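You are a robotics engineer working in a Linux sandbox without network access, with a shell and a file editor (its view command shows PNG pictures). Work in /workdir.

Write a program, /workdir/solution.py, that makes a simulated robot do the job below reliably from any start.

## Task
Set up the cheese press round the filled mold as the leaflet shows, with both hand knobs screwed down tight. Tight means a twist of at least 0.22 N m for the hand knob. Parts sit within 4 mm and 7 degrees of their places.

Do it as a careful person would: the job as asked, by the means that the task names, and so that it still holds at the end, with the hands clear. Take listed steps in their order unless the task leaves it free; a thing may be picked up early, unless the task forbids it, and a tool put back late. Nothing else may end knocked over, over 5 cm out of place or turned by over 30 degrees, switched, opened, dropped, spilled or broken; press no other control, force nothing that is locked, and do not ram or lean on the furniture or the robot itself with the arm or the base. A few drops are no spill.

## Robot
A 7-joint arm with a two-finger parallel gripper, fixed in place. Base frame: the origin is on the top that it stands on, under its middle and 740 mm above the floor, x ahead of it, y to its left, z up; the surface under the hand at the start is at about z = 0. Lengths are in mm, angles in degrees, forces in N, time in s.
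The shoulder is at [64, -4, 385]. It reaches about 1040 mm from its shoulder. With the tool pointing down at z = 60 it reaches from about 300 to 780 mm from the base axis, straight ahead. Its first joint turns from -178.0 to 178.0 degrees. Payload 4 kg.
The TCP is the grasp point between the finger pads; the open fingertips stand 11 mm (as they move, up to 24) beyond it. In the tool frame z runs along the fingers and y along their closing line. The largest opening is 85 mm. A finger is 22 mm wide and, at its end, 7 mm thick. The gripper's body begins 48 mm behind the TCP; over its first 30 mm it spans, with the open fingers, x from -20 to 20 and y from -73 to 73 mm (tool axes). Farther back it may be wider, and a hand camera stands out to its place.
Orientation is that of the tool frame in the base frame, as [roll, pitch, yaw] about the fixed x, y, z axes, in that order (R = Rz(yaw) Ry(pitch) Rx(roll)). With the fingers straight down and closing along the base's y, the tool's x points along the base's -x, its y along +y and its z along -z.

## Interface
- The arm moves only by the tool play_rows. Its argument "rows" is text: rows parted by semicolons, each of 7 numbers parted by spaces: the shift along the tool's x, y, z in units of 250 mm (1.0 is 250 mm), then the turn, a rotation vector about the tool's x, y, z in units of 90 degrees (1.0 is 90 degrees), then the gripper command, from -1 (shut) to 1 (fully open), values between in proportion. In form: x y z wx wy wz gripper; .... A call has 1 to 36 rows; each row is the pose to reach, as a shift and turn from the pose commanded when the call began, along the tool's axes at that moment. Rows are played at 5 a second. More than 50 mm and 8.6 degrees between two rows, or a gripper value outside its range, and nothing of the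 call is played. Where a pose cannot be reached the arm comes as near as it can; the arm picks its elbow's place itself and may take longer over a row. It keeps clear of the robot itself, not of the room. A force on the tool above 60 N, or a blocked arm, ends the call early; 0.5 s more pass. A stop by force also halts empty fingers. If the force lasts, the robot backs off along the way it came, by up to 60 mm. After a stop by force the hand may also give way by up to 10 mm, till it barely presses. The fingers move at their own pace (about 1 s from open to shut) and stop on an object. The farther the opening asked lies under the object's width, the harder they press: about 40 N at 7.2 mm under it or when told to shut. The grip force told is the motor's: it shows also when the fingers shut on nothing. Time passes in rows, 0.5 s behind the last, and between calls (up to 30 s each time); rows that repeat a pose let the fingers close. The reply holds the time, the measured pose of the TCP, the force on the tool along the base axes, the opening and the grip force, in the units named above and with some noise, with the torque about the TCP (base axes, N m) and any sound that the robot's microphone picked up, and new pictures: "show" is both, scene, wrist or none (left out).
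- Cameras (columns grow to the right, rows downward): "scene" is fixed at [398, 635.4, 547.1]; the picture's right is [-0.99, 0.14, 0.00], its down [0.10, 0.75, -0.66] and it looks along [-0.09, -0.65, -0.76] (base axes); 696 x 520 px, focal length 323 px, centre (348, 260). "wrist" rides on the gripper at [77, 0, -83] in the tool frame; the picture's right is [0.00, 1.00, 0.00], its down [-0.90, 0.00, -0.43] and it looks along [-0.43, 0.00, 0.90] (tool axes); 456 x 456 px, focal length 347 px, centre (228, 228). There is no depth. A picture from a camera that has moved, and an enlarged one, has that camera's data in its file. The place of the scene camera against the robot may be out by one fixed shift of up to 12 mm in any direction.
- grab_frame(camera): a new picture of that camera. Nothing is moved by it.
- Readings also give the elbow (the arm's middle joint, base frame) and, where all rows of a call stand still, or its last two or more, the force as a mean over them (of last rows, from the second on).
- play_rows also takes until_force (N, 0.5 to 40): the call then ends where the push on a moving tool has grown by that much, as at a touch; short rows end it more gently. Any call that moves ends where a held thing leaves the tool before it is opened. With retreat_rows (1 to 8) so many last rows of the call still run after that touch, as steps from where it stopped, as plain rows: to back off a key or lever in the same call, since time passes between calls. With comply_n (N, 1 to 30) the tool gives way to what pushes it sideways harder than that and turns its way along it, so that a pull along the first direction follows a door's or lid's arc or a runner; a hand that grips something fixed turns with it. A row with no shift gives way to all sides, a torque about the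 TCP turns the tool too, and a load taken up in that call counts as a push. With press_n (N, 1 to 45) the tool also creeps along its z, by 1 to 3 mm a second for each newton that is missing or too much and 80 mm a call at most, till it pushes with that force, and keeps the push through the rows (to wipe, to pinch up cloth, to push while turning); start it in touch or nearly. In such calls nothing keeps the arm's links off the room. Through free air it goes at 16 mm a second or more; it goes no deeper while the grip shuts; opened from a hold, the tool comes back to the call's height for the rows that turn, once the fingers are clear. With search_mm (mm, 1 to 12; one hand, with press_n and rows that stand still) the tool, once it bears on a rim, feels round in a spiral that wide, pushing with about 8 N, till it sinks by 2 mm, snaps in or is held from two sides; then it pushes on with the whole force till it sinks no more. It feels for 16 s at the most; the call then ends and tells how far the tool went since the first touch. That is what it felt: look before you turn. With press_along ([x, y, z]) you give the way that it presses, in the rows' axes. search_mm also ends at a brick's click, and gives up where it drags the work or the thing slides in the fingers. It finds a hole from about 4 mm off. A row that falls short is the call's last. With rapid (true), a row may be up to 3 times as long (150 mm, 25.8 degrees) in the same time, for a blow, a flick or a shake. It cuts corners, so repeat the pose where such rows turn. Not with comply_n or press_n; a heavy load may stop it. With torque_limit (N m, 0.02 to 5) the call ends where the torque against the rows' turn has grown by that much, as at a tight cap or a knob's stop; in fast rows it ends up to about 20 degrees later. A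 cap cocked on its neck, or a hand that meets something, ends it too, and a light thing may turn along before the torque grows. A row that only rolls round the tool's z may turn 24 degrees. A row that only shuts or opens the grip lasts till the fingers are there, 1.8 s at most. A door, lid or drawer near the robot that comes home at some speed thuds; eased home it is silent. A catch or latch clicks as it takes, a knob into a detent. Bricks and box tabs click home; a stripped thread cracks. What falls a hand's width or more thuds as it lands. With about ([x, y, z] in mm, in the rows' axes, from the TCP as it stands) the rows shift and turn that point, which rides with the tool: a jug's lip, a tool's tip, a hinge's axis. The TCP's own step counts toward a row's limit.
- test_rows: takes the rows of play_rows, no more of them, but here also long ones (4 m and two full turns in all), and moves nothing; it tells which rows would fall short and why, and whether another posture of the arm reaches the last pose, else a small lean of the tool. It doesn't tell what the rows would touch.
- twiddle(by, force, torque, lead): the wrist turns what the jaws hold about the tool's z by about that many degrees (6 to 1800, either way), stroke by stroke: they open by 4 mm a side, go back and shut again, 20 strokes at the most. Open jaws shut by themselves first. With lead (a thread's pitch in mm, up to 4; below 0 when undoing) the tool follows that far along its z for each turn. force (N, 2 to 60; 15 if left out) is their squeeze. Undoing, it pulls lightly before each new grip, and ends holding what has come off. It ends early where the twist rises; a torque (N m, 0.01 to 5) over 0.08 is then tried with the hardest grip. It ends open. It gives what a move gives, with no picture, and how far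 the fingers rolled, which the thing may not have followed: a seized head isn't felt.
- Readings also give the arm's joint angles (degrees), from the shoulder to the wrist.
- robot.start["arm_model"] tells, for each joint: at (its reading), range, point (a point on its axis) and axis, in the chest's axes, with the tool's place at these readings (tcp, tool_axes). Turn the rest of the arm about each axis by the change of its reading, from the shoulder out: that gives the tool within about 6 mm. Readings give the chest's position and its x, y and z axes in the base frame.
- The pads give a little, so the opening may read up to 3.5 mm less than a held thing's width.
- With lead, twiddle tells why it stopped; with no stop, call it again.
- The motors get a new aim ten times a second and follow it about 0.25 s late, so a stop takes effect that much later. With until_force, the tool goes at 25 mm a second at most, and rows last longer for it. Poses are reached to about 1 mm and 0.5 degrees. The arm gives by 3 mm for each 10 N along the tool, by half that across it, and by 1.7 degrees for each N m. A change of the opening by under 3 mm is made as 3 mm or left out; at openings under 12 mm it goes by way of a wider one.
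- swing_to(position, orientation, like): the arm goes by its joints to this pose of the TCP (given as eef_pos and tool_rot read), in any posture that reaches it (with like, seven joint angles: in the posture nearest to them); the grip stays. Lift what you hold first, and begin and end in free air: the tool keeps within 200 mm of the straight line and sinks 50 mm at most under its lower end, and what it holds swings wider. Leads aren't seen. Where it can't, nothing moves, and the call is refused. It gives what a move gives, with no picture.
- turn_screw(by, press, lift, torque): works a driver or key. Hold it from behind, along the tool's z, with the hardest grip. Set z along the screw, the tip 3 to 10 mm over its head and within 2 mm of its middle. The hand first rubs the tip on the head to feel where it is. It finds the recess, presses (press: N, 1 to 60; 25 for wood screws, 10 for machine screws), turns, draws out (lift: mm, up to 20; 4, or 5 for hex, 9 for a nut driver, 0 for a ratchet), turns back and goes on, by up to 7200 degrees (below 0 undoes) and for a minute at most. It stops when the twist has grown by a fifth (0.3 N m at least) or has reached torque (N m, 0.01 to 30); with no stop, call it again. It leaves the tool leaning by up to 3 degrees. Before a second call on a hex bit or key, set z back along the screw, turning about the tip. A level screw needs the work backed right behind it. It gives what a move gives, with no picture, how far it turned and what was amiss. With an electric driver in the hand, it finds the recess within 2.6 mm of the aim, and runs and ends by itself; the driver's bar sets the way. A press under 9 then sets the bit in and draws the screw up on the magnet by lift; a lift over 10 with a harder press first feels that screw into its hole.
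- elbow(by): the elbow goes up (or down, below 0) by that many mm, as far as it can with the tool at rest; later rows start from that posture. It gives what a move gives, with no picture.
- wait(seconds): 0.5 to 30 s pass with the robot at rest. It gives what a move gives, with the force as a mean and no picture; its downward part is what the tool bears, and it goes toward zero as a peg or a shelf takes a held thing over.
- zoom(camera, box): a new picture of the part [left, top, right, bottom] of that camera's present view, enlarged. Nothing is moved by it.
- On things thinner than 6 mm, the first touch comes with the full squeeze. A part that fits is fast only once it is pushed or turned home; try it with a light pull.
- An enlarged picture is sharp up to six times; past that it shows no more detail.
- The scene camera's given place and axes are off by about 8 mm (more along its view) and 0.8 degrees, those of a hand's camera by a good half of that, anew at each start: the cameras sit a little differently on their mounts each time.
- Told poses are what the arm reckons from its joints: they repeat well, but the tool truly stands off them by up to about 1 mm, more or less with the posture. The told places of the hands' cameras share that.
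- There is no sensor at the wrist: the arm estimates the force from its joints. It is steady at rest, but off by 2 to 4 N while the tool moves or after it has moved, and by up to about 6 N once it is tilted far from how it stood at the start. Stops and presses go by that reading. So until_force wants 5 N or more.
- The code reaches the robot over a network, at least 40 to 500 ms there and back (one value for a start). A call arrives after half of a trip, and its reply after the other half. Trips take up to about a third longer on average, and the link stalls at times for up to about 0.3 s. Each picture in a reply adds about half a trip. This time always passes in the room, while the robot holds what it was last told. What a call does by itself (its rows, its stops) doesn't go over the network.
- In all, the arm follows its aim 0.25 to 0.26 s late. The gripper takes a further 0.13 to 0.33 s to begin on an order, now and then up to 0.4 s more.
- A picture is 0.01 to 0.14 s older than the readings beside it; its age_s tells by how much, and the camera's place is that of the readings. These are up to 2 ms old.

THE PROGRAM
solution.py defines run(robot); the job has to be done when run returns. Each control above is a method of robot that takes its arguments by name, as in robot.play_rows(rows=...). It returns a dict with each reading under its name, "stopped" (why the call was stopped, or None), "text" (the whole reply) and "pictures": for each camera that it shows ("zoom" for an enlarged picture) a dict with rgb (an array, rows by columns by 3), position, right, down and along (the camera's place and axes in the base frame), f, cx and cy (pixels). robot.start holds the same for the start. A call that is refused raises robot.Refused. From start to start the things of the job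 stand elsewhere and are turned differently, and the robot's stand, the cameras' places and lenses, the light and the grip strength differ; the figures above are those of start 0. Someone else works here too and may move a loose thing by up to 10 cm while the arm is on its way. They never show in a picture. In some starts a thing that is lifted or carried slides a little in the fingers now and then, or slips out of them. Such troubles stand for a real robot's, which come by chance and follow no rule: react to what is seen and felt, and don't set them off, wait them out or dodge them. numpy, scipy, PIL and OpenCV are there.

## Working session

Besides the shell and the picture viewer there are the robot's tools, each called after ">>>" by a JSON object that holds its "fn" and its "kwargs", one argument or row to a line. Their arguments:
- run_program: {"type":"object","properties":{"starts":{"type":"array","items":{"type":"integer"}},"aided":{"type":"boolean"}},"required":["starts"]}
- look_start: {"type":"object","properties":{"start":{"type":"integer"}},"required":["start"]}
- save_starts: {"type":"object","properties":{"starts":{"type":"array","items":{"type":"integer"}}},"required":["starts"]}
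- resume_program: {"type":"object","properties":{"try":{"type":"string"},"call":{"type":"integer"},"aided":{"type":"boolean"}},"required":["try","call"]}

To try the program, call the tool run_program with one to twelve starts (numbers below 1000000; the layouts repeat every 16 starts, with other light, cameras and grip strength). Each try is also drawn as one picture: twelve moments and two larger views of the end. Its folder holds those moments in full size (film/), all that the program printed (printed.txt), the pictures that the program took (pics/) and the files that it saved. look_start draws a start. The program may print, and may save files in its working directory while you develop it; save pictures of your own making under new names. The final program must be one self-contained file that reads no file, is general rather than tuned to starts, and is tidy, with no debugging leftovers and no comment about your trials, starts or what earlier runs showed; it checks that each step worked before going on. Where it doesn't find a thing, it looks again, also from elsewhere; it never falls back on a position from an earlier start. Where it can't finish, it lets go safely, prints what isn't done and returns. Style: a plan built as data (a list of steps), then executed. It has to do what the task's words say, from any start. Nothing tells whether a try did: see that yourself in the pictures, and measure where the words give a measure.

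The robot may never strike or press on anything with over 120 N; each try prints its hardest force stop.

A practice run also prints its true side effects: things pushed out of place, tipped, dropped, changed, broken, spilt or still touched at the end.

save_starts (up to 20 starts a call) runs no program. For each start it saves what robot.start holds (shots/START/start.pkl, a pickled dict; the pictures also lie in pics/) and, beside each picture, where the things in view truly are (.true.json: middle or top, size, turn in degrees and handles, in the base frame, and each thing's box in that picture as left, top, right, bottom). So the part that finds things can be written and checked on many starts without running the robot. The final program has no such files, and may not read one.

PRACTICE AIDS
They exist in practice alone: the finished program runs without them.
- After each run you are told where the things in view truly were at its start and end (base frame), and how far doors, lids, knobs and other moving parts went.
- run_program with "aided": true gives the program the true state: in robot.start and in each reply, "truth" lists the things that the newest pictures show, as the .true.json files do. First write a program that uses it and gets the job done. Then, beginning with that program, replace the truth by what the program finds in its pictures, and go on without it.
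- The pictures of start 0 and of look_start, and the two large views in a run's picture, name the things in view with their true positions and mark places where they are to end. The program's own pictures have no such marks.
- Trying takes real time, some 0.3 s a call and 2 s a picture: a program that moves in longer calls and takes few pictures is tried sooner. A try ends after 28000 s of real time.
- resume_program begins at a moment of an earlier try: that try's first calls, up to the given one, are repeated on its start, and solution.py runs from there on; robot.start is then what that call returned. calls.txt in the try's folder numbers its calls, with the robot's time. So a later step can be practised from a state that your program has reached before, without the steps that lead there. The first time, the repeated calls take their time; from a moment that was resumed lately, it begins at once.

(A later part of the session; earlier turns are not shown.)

>>> {"fn": "run_program", "kwargs": {
  "starts": [164,165,166,167,168,169,170,171,172,173,174,175]
}}

```text
start 164: the program ran to its end; ended at 1092 s after 431 calls; force stops 0; side effects: none; picture: runs/033_start164/film.png
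truly, at the start (base frame, mm): whey pan middle [370.0, 146.0, 10.0], turned 123.0 degrees; filled cheese mold middle [631.0, 149.0, 39.0], turned -176.0 degrees; follower middle [428.0, -191.0, 19.0], turned -95.0 degrees; pusher block middle [563.0, -247.0, 23.0], turned 54.0 degrees; pressure bar middle [775.0, -227.0, 9.0], turned -135.0 degrees; press spring middle [893.0, -271.0, 17.0], turned -103.0 degrees; thrust collar middle [511.0, -291.0, 6.0], turned -38.0 degrees; press spring middle [720.0, -86.0, 17.0], turned 91.0 degrees; thrust collar middle [648.0, -127.0, 6.0], turned 163.0 degrees; hand knob middle [311.0, 272.0, 12.0], turned 97.0 degrees; hand knob middle [151.0, 273.0, 12.0], turned 98.0 degrees; cheese press base middle [518.0, -8.0, 108.0], turned -45.0 degrees
truly, at the end (base frame, mm): whey pan middle [518.0, -6.0, 43.0], turned 11.0 degrees; filled cheese mold middle [518.0, -7.0, 76.0], turned 134.0 degrees; follower middle [517.0, -6.0, 106.0], turned -65.0 degrees; pusher block middle [517.0, -7.0, 122.0], turned -146.0 degrees; pressure bar middle [517.0, -8.0, 153.0], turned 135.0 degrees; press spring middle [581.0, -71.0, 179.0], turned -90.0 degrees; thrust collar middle [581.0, -72.0, 202.0], turned -19.0 degrees; press spring middle [454.0, 56.0, 180.0], turned 120.0 degrees; thrust collar middle [454.0, 55.0, 202.0], turned 178.0 degrees; hand knob middle [581.0, -72.0, 219.0], turned -76.0 degrees; hand knob middle [454.0, 56.0, 219.0], turned 76.0 degrees; cheese press base middle [518.0, -8.0, 108.0], turned -45.0 degrees
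The cheese press is set up and both hand knobs are tight.

start 165: the program ran to its end; ended at 851 s after 287 calls; force stops 0; side effects: none; picture: runs/033_start165/film.png
truly, at the start (base frame, mm): whey pan middle [214.0, 275.0, 10.0], turned -61.0 degrees; filled cheese mold middle [583.0, 56.0, 39.0], turned 25.0 degrees; follower middle [167.0, -230.0, 19.0], turned 151.0 degrees; pusher block middle [331.0, -197.0, 23.0], turned 64.0 degrees; pressure bar middle [470.0, -304.0, 9.0], turned -91.0 degrees; press spring middle [401.0, -177.0, 17.0], turned -105.0 degrees; thrust collar middle [396.0, -281.0, 6.0], turned 156.0 degrees; press spring middle [329.0, -270.0, 17.0], turned -121.0 degrees; thrust collar middle [529.0, -87.0, 6.0], turned 42.0 degrees; hand knob middle [351.0, 434.0, 12.0], turned 168.0 degrees; hand knob middle [440.0, 407.0, 12.0], turned -150.0 degrees; cheese press leaflet middle [684.0, -272.0, 133.0], turned -90.0 degrees; cheese press base middle [360.0, 28.0, 108.0], turned -90.0 degrees
truly, at the end (base frame, mm): whey pan middle [359.0, 29.0, 43.0], turned -29.0 degrees; filled cheese mold middle [358.0, 30.0, 76.0], turned 101.0 degrees; follower middle [358.0, 29.0, 105.0], turned -110.0 degrees; pusher block middle [358.0, 28.0, 121.0], turned 148.0 degrees; pressure bar middle [359.0, 28.0, 153.0], turned 90.0 degrees; press spring middle [358.0, 118.0, 180.0], turned -57.0 degrees; thrust collar middle [360.0, 117.0, 202.0], turned -150.0 degrees; press spring middle [361.0, -62.0, 179.0], turned -86.0 degrees; thrust collar middle [360.0, -62.0, 201.0], turned 59.0 degrees; hand knob middle [359.0, -62.0, 218.0], turned -60.0 degrees; hand knob middle [360.0, 118.0, 219.0], turned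 -116.0 degrees; cheese press base middle [360.0, 28.0, 108.0], turned -90.0 degrees
The cheese press is set up and both hand knobs are tight.

start 166: the program ran to its end; ended at 874 s after 326 calls; force stops 0; side effects: none; picture: runs/033_start166/film.png
truly, at the start (base frame, mm): whey pan middle [332.0, 558.0, 10.0], turned -105.0 degrees; filled cheese mold middle [444.0, 731.0, 39.0], turned -115.0 degrees; follower middle [304.0, 124.0, 19.0], turned 101.0 degrees; pusher block middle [216.0, -28.0, 23.0], turned -16.0 degrees; pressure bar middle [395.0, 6.0, 9.0], turned -164.0 degrees; press spring middle [409.0, 142.0, 17.0], turned 45.0 degrees; thrust collar middle [233.0, 339.0, 6.0], turned -36.0 degrees; press spring middle [463.0, 109.0, 17.0], turned -13.0 degrees; thrust collar middle [314.0, -133.0, 6.0], turned -98.0 degrees; hand knob middle [495.0, 461.0, 12.0], turned 85.0 degrees; hand knob middle [297.0, 695.0, 12.0], turned -135.0 degrees; cheese press base middle [360.0, 328.0, 108.0], turned -90.0 degrees
truly, at the end (base frame, mm): whey pan middle [360.0, 329.0, 43.0], turned -89.0 degrees; filled cheese mold middle [359.0, 329.0, 76.0], turned -120.0 degrees; follower middle [360.0, 328.0, 105.0], turned 116.0 degrees; pusher block middle [359.0, 328.0, 121.0], turned 35.0 degrees; pressure bar middle [360.0, 328.0, 153.0], turned -90.0 degrees; press spring middle [359.0, 417.0, 180.0], turned 112.0 degrees; thrust collar middle [360.0, 238.0, 201.0], turned -150.0 degrees; press spring middle [359.0, 237.0, 179.0], turned 13.0 degrees; thrust collar middle [359.0, 418.0, 202.0], turned -9.0 degrees; hand knob middle [360.0, 418.0, 219.0], turned 146.0 degrees; hand knob middle [360.0, 238.0,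 218.0], turned 26.0 degrees; cheese press base middle [360.0, 328.0, 108.0], turned -90.0 degrees
The cheese press is set up and both hand knobs are tight.

start 167: the program ran to its end; ended at 875 s after 283 calls; force stops 0; side effects: none; picture: runs/033_start167/film.png
truly, at the start (base frame, mm): whey pan middle [127.0, 385.0, 10.0], turned -143.0 degrees; filled cheese mold middle [338.0, 446.0, 39.0], turned -137.0 degrees; follower middle [368.0, -225.0, 19.0], turned 175.0 degrees; pusher block middle [714.0, -204.0, 23.0], turned -123.0 degrees; pressure bar middle [684.0, -20.0, 9.0], turned 177.0 degrees; press spring middle [563.0, 231.0, 17.0], turned -145.0 degrees; thrust collar middle [567.0, -95.0, 6.0], turned -136.0 degrees; press spring middle [561.0, 26.0, 17.0], turned -62.0 degrees; thrust collar middle [780.0, -125.0, 6.0], turned -78.0 degrees; hand knob middle [346.0, 295.0, 12.0], turned -130.0 degrees; hand knob middle [459.0, 305.0, 12.0], turned -151.0 degrees; cheese press base middle [412.0, 98.0, 108.0], turned -45.0 degrees
truly, at the end (base frame, mm): whey pan middle [412.0, 97.0, 43.0], turned 75.0 degrees; filled cheese mold middle [412.0, 96.0, 75.0], turned 129.0 degrees; follower middle [411.0, 97.0, 105.0], turned -132.0 degrees; pusher block middle [411.0, 97.0, 121.0], turned -108.0 degrees; pressure bar middle [412.0, 98.0, 153.0], turned 135.0 degrees; press spring middle [348.0, 161.0, 180.0], turned -146.0 degrees; thrust collar middle [476.0, 34.0, 201.0], turned -131.0 degrees; press spring middle [475.0, 35.0, 179.0], turned -5.0 degrees; thrust collar middle [349.0, 161.0, 202.0], turned -42.0 degrees; hand knob middle [348.0, 161.0, 219.0], turned -81.0 degrees; hand knob middle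 [475.0, 34.0, 218.0], turned 8.0 degrees; cheese press base middle [412.0, 98.0, 108.0], turned -45.0 degrees
The cheese press is set up and both hand knobs are tight.

start 168: the program ran to its end; ended at 819 s after 284 calls; force stops 0; side effects: none; picture: runs/033_start168/film.png
truly, at the start (base frame, mm): whey pan middle [169.0, 229.0, 10.0], turned 118.0 degrees; filled cheese mold middle [447.0, 294.0, 39.0], turned 76.0 degrees; follower middle [547.0, -123.0, 19.0], turned -174.0 degrees; pusher block middle [532.0, 116.0, 23.0], turned 58.0 degrees; pressure bar middle [715.0, -78.0, 9.0], turned 110.0 degrees; press spring middle [409.0, -155.0, 17.0], turned 98.0 degrees; thrust collar middle [382.0, -265.0, 6.0], turned -131.0 degrees; press spring middle [278.0, -70.0, 17.0], turned 162.0 degrees; thrust collar middle [486.0, -327.0, 6.0], turned -104.0 degrees; hand knob middle [59.0, 310.0, 12.0], turned 37.0 degrees; hand knob middle [244.0, 378.0, 12.0], turned 35.0 degrees; cheese press base middle [376.0, 62.0, 108.0], turned -45.0 degrees
truly, at the end (base frame, mm): whey pan middle [374.0, 64.0, 43.0], turned -39.0 degrees; filled cheese mold middle [374.0, 63.0, 75.0], turned 2.0 degrees; follower middle [374.0, 65.0, 105.0], turned -143.0 degrees; pusher block middle [374.0, 65.0, 121.0], turned 44.0 degrees; pressure bar middle [376.0, 64.0, 153.0], turned 136.0 degrees; press spring middle [439.0, 1.0, 179.0], turned 119.0 degrees; thrust collar middle [313.0, 126.0, 202.0], turned -62.0 degrees; press spring middle [311.0, 127.0, 180.0], turned -149.0 degrees; thrust collar middle [440.0, 0.0, 201.0], turned -72.0 degrees; hand knob middle [312.0, 127.0, 219.0], turned 25.0 degrees; hand knob middle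 [440.0, 0.0, 218.0], turned 161.0 degrees; cheese press base middle [376.0, 63.0, 108.0], turned -45.0 degrees
The cheese press is set up and both hand knobs are tight.

start 169: the program ran to its end; ended at 893 s after 294 calls; force stops 0; side effects: none; picture: runs/033_start169/film.png
truly, at the start (base frame, mm): whey pan middle [166.0, 364.0, 10.0], turned -22.0 degrees; filled cheese mold middle [351.0, 519.0, 39.0], turned 164.0 degrees; follower middle [360.0, -128.0, 19.0], turned -164.0 degrees; pusher block middle [220.0, 14.0, 23.0], turned -14.0 degrees; pressure bar middle [699.0, -53.0, 9.0], turned 153.0 degrees; press spring middle [499.0, -81.0, 17.0], turned -98.0 degrees; thrust collar middle [565.0, 147.0, 6.0], turned -27.0 degrees; press spring middle [491.0, 279.0, 17.0], turned 175.0 degrees; thrust collar middle [592.0, -151.0, 6.0], turned 123.0 degrees; hand knob middle [-65.0, 401.0, 12.0], turned -49.0 degrees; hand knob middle [437.0, 309.0, 12.0], turned 130.0 degrees; cheese press leaflet middle [765.0, 205.0, 133.0], turned -46.0 degrees; cheese press base middle [341.0, 168.0, 108.0], turned -45.0 degrees
truly, at the end (base frame, mm): whey pan middle [341.0, 169.0, 43.0], turned -167.0 degrees; filled cheese mold middle [341.0, 169.0, 76.0], turned 66.0 degrees; follower middle [341.0, 168.0, 106.0], turned -126.0 degrees; pusher block middle [341.0, 168.0, 122.0], turned -28.0 degrees; pressure bar middle [341.0, 169.0, 154.0], turned 135.0 degrees; press spring middle [278.0, 231.0, 180.0], turned -45.0 degrees; thrust collar middle [405.0, 105.0, 202.0], turned -28.0 degrees; press spring middle [404.0, 104.0, 179.0], turned 175.0 degrees; thrust collar middle [277.0, 232.0, 202.0], turned -178.0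 degrees; hand knob middle [277.0, 232.0, 219.0], turned -52.0 degrees; hand knob middle [404.0, 105.0, 219.0], turned 37.0 degrees; cheese press base middle [341.0, 168.0, 108.0], turned -45.0 degrees
The cheese press is set up and both hand knobs are tight.

start 170: the program ran to its end; ended at 923 s after 322 calls; force stops 0; side effects: none; picture: runs/033_start170/film.png
truly, at the start (base frame, mm): whey pan middle [172.0, -306.0, 10.0], turned 14.0 degrees; filled cheese mold middle [576.0, -181.0, 39.0], turned 167.0 degrees; follower middle [197.0, -473.0, 19.0], turned -13.0 degrees; pusher block middle [167.0, -661.0, 23.0], turned 10.0 degrees; pressure bar middle [407.0, -607.0, 9.0], turned -53.0 degrees; press spring middle [420.0, -421.0, 17.0], turned 133.0 degrees; thrust collar middle [310.0, -429.0, 6.0], turned -91.0 degrees; press spring middle [431.0, -463.0, 17.0], turned -158.0 degrees; thrust collar middle [290.0, -513.0, 6.0], turned -60.0 degrees; hand knob middle [311.0, -53.0, 12.0], turned 19.0 degrees; hand knob middle [315.0, 181.0, 12.0], turned 47.0 degrees; cheese press base middle [360.0, -222.0, 108.0], turned -90.0 degrees
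truly, at the end (base frame, mm): whey pan middle [361.0, -221.0, 43.0], turned -33.0 degrees; filled cheese mold middle [361.0, -222.0, 75.0], turned 106.0 degrees; follower middle [360.0, -221.0, 105.0], turned 32.0 degrees; pusher block middle [360.0, -221.0, 121.0], turned 48.0 degrees; pressure bar middle [360.0, -221.0, 153.0], turned -90.0 degrees; press spring middle [361.0, -132.0, 180.0], turned 153.0 degrees; press spring middle [360.0, -311.0, 179.0], turned -153.0 degrees; thrust collar middle [360.0, -132.0, 202.0], turned -16.0 degrees; hand knob middle [360.0, -312.0, 219.0], turned 147.0 degrees; hand knob middle [360.0, -132.0, 219.0], turned -18.0 degrees; cheese press base middle [360.0, -222.0, 108.0], turned -90.0 degrees
The cheese press is set up and both hand knobs are tight.

start 171: the program ran to its end; ended at 1180 s after 388 calls; force stops 0; side effects: none; picture: runs/033_start171/film.png
truly, at the start (base frame, mm): whey pan middle [766.0, -122.0, 10.0], turned -155.0 degrees; filled cheese mold middle [563.0, -478.0, 39.0], turned -146.0 degrees; follower middle [305.0, -29.0, 19.0], turned -179.0 degrees; pusher block middle [538.0, -84.0, 23.0], turned 53.0 degrees; pressure bar middle [296.0, -404.0, 9.0], turned 179.0 degrees; press spring middle [480.0, -145.0, 17.0], turned 113.0 degrees; thrust collar middle [138.0, -321.0, 6.0], turned -130.0 degrees; press spring middle [144.0, -420.0, 17.0], turned 116.0 degrees; thrust collar middle [278.0, -121.0, 6.0], turned 150.0 degrees; hand knob middle [926.0, -280.0, 12.0], turned -154.0 degrees; hand knob middle [806.0, -449.0, 12.0], turned -42.0 degrees; cheese press base middle [528.0, -260.0, 108.0], turned 180.0 degrees
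truly, at the end (base frame, mm): whey pan middle [528.0, -260.0, 42.0], turned -118.0 degrees; filled cheese mold middle [528.0, -259.0, 75.0], turned -110.0 degrees; follower middle [528.0, -260.0, 105.0], turned 144.0 degrees; pusher block middle [528.0, -261.0, 121.0], turned 15.0 degrees; pressure bar middle [527.0, -261.0, 153.0], turned 180.0 degrees; press spring middle [438.0, -261.0, 179.0], turned -4.0 degrees; thrust collar middle [618.0, -260.0, 202.0], turned -84.0 degrees; press spring middle [617.0, -260.0, 179.0], turned 169.0 degrees; thrust collar middle [438.0, -261.0, 202.0], turned 134.0 degrees; hand knob middle [438.0, -260.0, 219.0], turned 100.0 degrees; hand knob middle [618.0, -260.0, 219.0], turned -114.0 degrees; cheese press base middle [528.0, -260.0, 108.0], turned -180.0 degrees
The cheese press is set up and both hand knobs are tight.

start 172: the program ran to its end; ended at 828 s after 272 calls; force stops 0; side effects: none; picture: runs/033_start172/film.png
truly, at the start (base frame, mm): whey pan middle [55.0, 340.0, 10.0], turned -78.0 degrees; filled cheese mold middle [315.0, 444.0, 39.0], turned -34.0 degrees; follower middle [508.0, 83.0, 19.0], turned 106.0 degrees; pusher block middle [393.0, -8.0, 23.0], turned -149.0 degrees; pressure bar middle [681.0, -95.0, 9.0], turned 153.0 degrees; press spring middle [666.0, 47.0, 17.0], turned 68.0 degrees; thrust collar middle [502.0, -49.0, 6.0], turned -120.0 degrees; press spring middle [581.0, 181.0, 17.0], turned 42.0 degrees; thrust collar middle [347.0, -169.0, 6.0], turned 130.0 degrees; hand knob middle [-43.0, 456.0, 12.0], turned 77.0 degrees; hand knob middle [160.0, 528.0, 12.0], turned 139.0 degrees; cheese press leaflet middle [741.0, 217.0, 133.0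], turned -45.0 degrees; cheese press base middle [305.0, 204.0, 108.0], turned -45.0 degrees
truly, at the end (base frame, mm): whey pan middle [306.0, 204.0, 43.0], turned 135.0 degrees; filled cheese mold middle [305.0, 204.0, 76.0], turned -131.0 degrees; follower middle [305.0, 204.0, 105.0], turned 144.0 degrees; pusher block middle [305.0, 204.0, 121.0], turned -148.0 degrees; pressure bar middle [305.0, 204.0, 153.0], turned 135.0 degrees; press spring middle [370.0, 140.0, 179.0], turned 93.0 degrees; thrust collar middle [242.0, 268.0, 202.0], turned -52.0 degrees; press spring middle [243.0, 268.0, 180.0], turned 95.0 degrees; thrust collar middle [370.0, 140.0, 202.0], turned -169.0 degrees; hand knob middle [242.0, 267.0, 219.0], turned 12.0 degrees; hand knob middle [369.0, 140.0, 219.0], turned -28.0 degrees; cheese press base middle [305.0, 204.0, 108.0], turned -45.0 degrees
The cheese press is set up and both hand knobs are tight.

start 173: the program ran to its end; ended at 974 s after 348 calls; force stops 0; side effects: none; picture: runs/033_start173/film.png
truly, at the start (base frame, mm): whey pan middle [504.0, 423.0, 10.0], turned -149.0 degrees; filled cheese mold middle [735.0, 126.0, 39.0], turned -60.0 degrees; follower middle [305.0, 167.0, 19.0], turned -130.0 degrees; pusher block middle [168.0, -32.0, 23.0], turned 128.0 degrees; pressure bar middle [383.0, -135.0, 9.0], turned 61.0 degrees; press spring middle [168.0, 201.0, 17.0], turned -167.0 degrees; thrust collar middle [303.0, -52.0, 6.0], turned 179.0 degrees; press spring middle [598.0, 40.0, 17.0], turned -168.0 degrees; thrust collar middle [532.0, -42.0, 6.0], turned -130.0 degrees; hand knob middle [912.0, 445.0, 12.0], turned -135.0 degrees; hand knob middle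 [699.0, 334.0, 12.0], turned -5.0 degrees; cheese press base middle [557.0, 189.0, 108.0], turned -135.0 degrees
truly, at the end (base frame, mm): whey pan middle [557.0, 189.0, 43.0], turned -133.0 degrees; filled cheese mold middle [556.0, 189.0, 75.0], turned -31.0 degrees; follower middle [557.0, 188.0, 105.0], turned -168.0 degrees; pusher block middle [557.0, 188.0, 121.0], turned 142.0 degrees; pressure bar middle [557.0, 190.0, 153.0], turned 45.0 degrees; press spring middle [620.0, 253.0, 179.0], turned 175.0 degrees; thrust collar middle [494.0, 125.0, 202.0], turned -151.0 degrees; press spring middle [493.0, 126.0, 179.0], turned -166.0 degrees; thrust collar middle [621.0, 253.0, 202.0], turned -94.0 degrees; hand knob middle [621.0, 253.0, 219.0], turned -170.0 degrees; hand knob middle [493.0, 126.0, 219.0], turned -112.0 degrees; cheese press base middle [557.0, 189.0, 108.0], turned -135.0 degrees
The cheese press is set up and both hand knobs are tight.

start 174: the program ran to its end; ended at 902 s after 344 calls; force stops 0; side effects: none; picture: runs/033_start174/film.png
truly, at the start (base frame, mm): whey pan middle [227.0, 532.0, 10.0], turned 52.0 degrees; filled cheese mold middle [396.0, 507.0, 39.0], turned 13.0 degrees; follower middle [470.0, 91.0, 19.0], turned -122.0 degrees; pusher block middle [731.0, 239.0, 23.0], turned -135.0 degrees; pressure bar middle [621.0, 442.0, 9.0], turned -178.0 degrees; press spring middle [578.0, 310.0, 17.0], turned -21.0 degrees; thrust collar middle [659.0, 98.0, 6.0], turned 92.0 degrees; press spring middle [841.0, 264.0, 17.0], turned 172.0 degrees; thrust collar middle [687.0, 49.0, 6.0], turned 75.0 degrees; hand knob middle [22.0, 234.0, 12.0], turned -151.0 degrees;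 hand knob middle [60.0, 380.0, 12.0], turned 55.0 degrees
truly, at the end (base frame, mm): whey pan middle [422.0, 309.0, 43.0], turned 1.0 degrees; filled cheese mold middle [422.0, 309.0, 75.0], turned -40.0 degrees; follower middle [422.0, 309.0, 105.0], turned -92.0 degrees; pusher block middle [422.0, 310.0, 121.0], turned -116.0 degrees; pressure bar middle [422.0, 310.0, 153.0], turned -180.0 degrees; press spring middle [513.0, 310.0, 179.0], turned -5.0 degrees; thrust collar middle [332.0, 311.0, 202.0], turned 154.0 degrees; press spring middle [332.0, 311.0, 180.0], turned -169.0 degrees; hand knob middle [512.0, 310.0, 218.0], turned -1.0 degrees; hand knob middle [332.0, 310.0, 219.0], turned 37.0 degrees; cheese press base middle [422.0, 310.0, 108.0], turned 0.0 degrees
The cheese press is set up and both hand knobs are tight.

start 175: the program ran to its end; ended at 942 s after 303 calls; force stops 0; side effects: none; picture: runs/033_start175/film.png
truly, at the start (base frame, mm): whey pan middle [52.0, 295.0, 10.0], turned -26.0 degrees; filled cheese mold middle [190.0, 576.0, 39.0], turned -53.0 degrees; follower middle [356.0, -32.0, 19.0], turned 46.0 degrees; pusher block middle [172.0, 8.0, 23.0], turned 56.0 degrees; pressure bar middle [402.0, -181.0, 9.0], turned 19.0 degrees; press spring middle [439.0, 42.0, 17.0], turned 6.0 degrees; thrust collar middle [417.0, 279.0, 6.0], turned 123.0 degrees; press spring middle [625.0, 36.0, 17.0], turned 28.0 degrees; thrust collar middle [514.0, 136.0, 6.0], turned -64.0 degrees; hand knob middle [119.0, 499.0, 12.0], turned 135.0 degrees; hand knob middle [150.0, 382.0, 12.0], turned -91.0 degrees; cheese press base middle [305.0, 204.0, 108.0], turned -45.0 degrees; cheese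 press leaflet middle [743.0, 227.0, 133.0], turned -46.0 degrees
truly, at the end (base frame, mm): whey pan middle [305.0, 203.0, 43.0], turned -167.0 degrees; filled cheese mold middle [306.0, 204.0, 75.0], turned -166.0 degrees; follower middle [306.0, 203.0, 105.0], turned 69.0 degrees; pusher block middle [306.0, 203.0, 121.0], turned 41.0 degrees; pressure bar middle [306.0, 204.0, 153.0], turned -45.0 degrees; press spring middle [242.0, 267.0, 180.0], turned 59.0 degrees; press spring middle [369.0, 140.0, 179.0], turned 58.0 degrees; hand knob middle [242.0, 268.0, 219.0], turned 91.0 degrees; hand knob middle [369.0, 140.0, 219.0], turned 103.0 degrees; cheese press base middle [306.0, 204.0, 108.0], turned -45.0 degrees
The cheese press is set up and both hand knobs are tight.
```

```bash
cd /workdir/runs; cmp 033_start175/solution.py ../solution.py && echo "solution.py is the tried file"; for s in $(seq 164 175); do echo -n "$s waits: "; awk '$4=="wait"{printf "%s@%ss ", $1,$2}' 033_start$s/calls.txt; echo; done; ls 033_start175/film | tail -4; cat 033_start175/pics/005_wrist.json | head -c 600
python3 - <<'E'
import glob
from PIL import Image
fs=[]
for s in (170,174,175):
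    p=sorted(glob.glob('/workdir/runs/033_start%d/pics/*wrist.png'%s))
    fs+=p[-2:]
    im=Image.open('/workdir/runs/033_start%d/film.png'%s).convert('RGB').crop((0,600,1280,1000)); im.save('/tmp/end%d.png'%s)
m=Image.new('RGB',(1280,1200))
for k,s in enumerate((170,174,175)): m.paste(Image.open('/tmp/end%d.png'%s),(0,400*k))
m.save('/tmp/b.png')
E
```

```text
solution.py is the tried file
164 waits: 70@118.3s 78@129.9s 95@158.3s 134@223.5s 155@258.5s 234@397.6s 
165 waits: 70@123.1s 74@126.9s 
166 waits: 137@225.7s 
167 waits: 53@98.8s 
168 waits: 
169 waits: 
170 waits: 161@282.6s 169@297.0s 
171 waits: 181@386.3s 188@402.5s 
172 waits: 
173 waits: 
174 waits: 180@286.5s 
175 waits: 
08_394s.png
09_575s.png
10_892s.png
11_942s.png
{"position": [363.0, 252.6, 478.7], "right": [0.7094, -0.7048, -0.0019], "down": [-0.693, -0.698, 0.1808], "along": [-0.1288, -0.1269, -0.9835], "f": 346.6, "cx": 228.0, "cy": 228.0, "age_s": 0.1}
```

View /tmp/b.png

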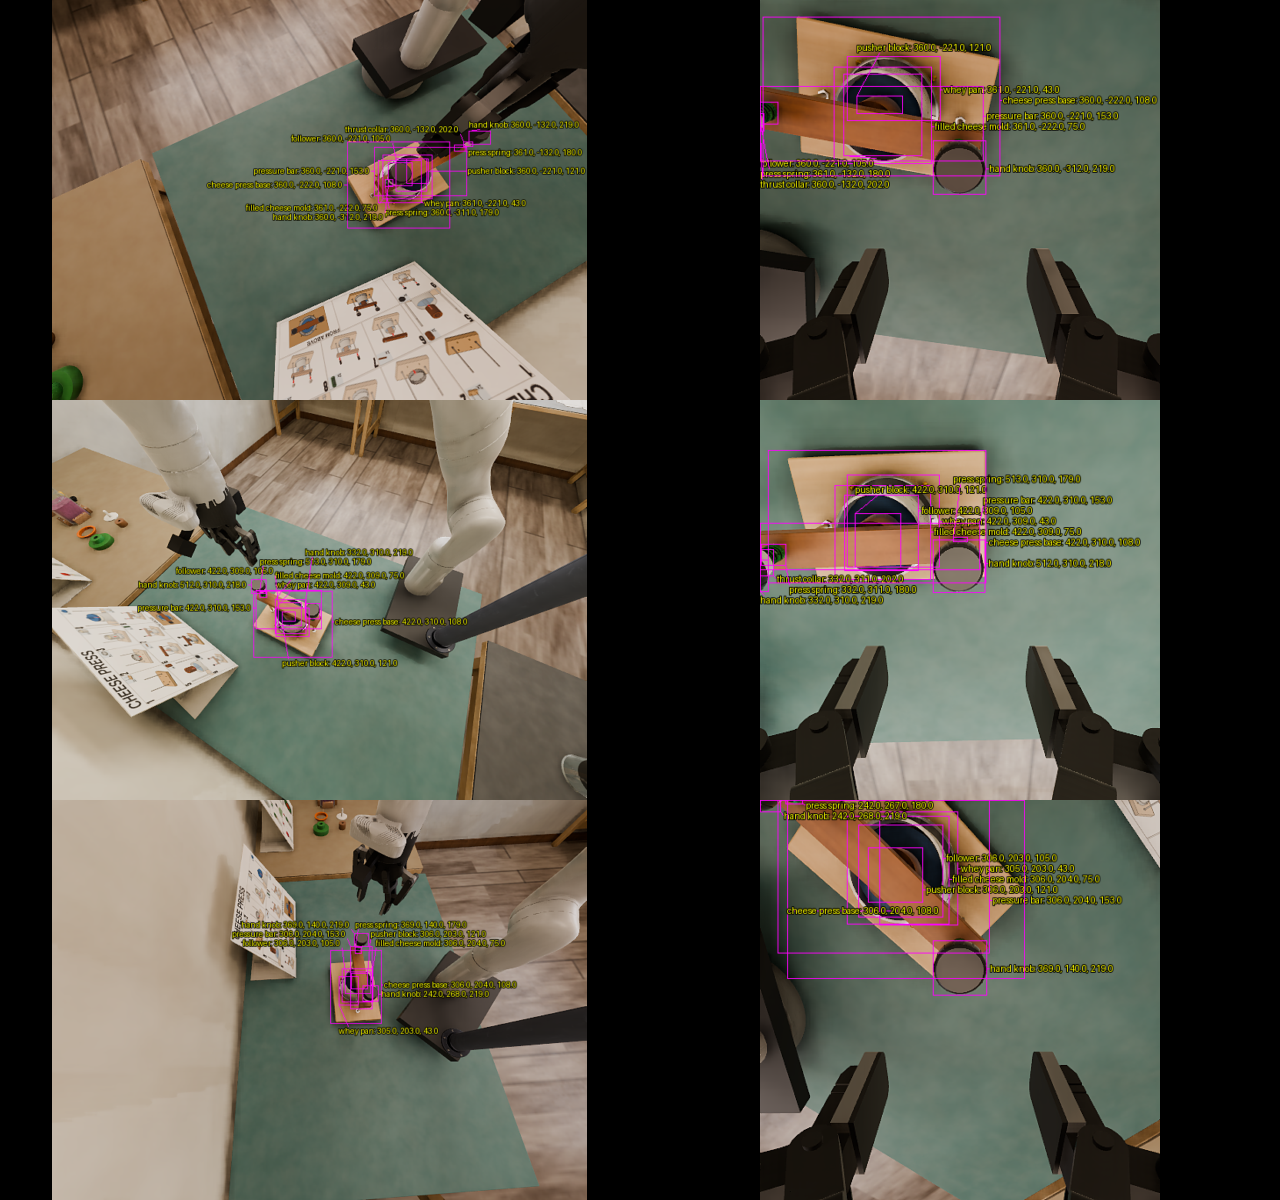

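```bash
cd /workdir/runs; python3 - <<'E'
import glob
from PIL import Image, ImageDraw
def load(s):
    calls=[l.split() for l in open('033_start%d/calls.txt'%s) if l[0].isdigit()]
    pics=sorted(glob.glob('033_start%d/pics/*wrist.png'%s))[1:]
    grabs=[int(c[0]) for c in calls if c[3]=='grab_frame'][1:]
    return calls,dict(zip(grabs,pics)),len(pics)==len(grabs)
def sheet(items,cols,name,sz=300):
    m=Image.new('RGB',(sz*cols,sz*((len(items)+cols-1)//cols)))
    for k,(f,t) in enumerate(items):
        im=Image.open(f).convert('RGB').resize((sz,sz)); ImageDraw.Draw(im).text((4,4),t,fill=(255,255,0),font_size=18); m.paste(im,(k%cols*sz,k//cols*sz))
    m.save(name)
it=[]
for s in (170,174,175):
    calls,g,ok=load(s); tw=[int(c[0]) for c in calls if c[3]=='twiddle']
    firsts=[tw[0]]+[b for a,b in zip(tw,tw[1:]) if b-a>12][:1]
    for t in firsts: n=max(k for k in g if k<t); it.append((g[n],'%d c%d'%(s,n)))
sheet(it,3,'/tmp/b.png',400)
it=[]
for s in range(164,176):
    calls,g,ok=load(s)
    for c in calls:
        if c[3]=='wait':
            w=int(c[0]); b=max(k for k in g if k<w); a=min(k for k in g if k>w)
            print(s,w,ok,[(x[0],x[3][:4]) for x in calls if b<=int(x[0])<=a])
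            it+=[(g[b],'%d before %d'%(s,w)),(g[a],'%d after %d'%(s,w))]
sheet(it,6,'/tmp/a.png')
E
```

```text
164 70 True [('64', 'grab'), ('65', 'play'), ('66', 'play'), ('67', 'play'), ('68', 'test'), ('69', 'play'), ('70', 'wait'), ('71', 'play'), ('72', 'test'), ('73', 'play'), ('74', 'grab')]
164 78 True [('77', 'grab'), ('78', 'wait'), ('79', 'test'), ('80', 'play'), ('81', 'grab')]
164 95 True [('90', 'grab'), ('91', 'play'), ('92', 'play'), ('93', 'test'), ('94', 'play'), ('95', 'wait'), ('96', 'play'), ('97', 'test'), ('98', 'play'), ('99', 'grab')]
164 134 True [('128', 'grab'), ('129', 'play'), ('130', 'play'), ('131', 'play'), ('132', 'test'), ('133', 'play'), ('134', 'wait'), ('135', 'play'), ('136', 'test'), ('137', 'play'), ('138', 'grab')]
164 155 True [('150', 'grab'), ('151', 'play'), ('152', 'play'), ('153', 'test'), ('154', 'play'), ('155', 'wait'), ('156', 'play'), ('157', 'elbo'), ('158', 'test'), ('159', 'play'), ('160', 'grab')]
164 234 True [('229', 'grab'), ('230', 'play'), ('231', 'play'), ('232', 'test'), ('233', 'play'), ('234', 'wait'), ('235', 'play'), ('236', 'elbo'), ('237', 'test'), ('238', 'play'), ('239', 'grab')]
165 70 True [('68', 'grab'), ('69', 'play'), ('70', 'wait'), ('71', 'test'), ('72', 'play'), ('73', 'grab')]
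165 74 True [('73', 'grab'), ('74', 'wait'), ('75', 'test'), ('76', 'play'), ('77', 'grab')]
166 137 True [('135', 'grab'), ('136', 'play'), ('137', 'wait'), ('138', 'test'), ('139', 'play'), ('140', 'grab')]
167 53 True [('50', 'grab'), ('51', 'play'), ('52', 'play'), ('53', 'wait'), ('54', 'play'), ('55', 'test'), ('56', 'play'), ('57', 'grab')]
170 161 True [('159', 'grab'), ('160', 'play'), ('161', 'wait'), ('162', 'elbo'), ('163', 'test'), ('164', 'play'), ('165', 'grab')]
170 169 True [('168', 'grab'), ('169', 'wait'), ('170', 'test'), ('171', 'play'), ('172', 'grab')]
171 181 True [('179', 'grab'), ('180', 'play'), ('181', 'wait'), ('182', 'test'), ('183', 'play'), ('184', 'grab')]
171 188 True [('187', 'grab'), ('188', 'wait'), ('189', 'test'), ('190', 'play'), ('191', 'grab')]
174 180 True [('175', 'grab'), ('176', 'play'), ('177', 'play'), ('178', 'test'), ('179', 'play'), ('180', 'wait'), ('181', 'play'), ('182', 'test'), ('183', 'play'), ('184', 'grab')]
```

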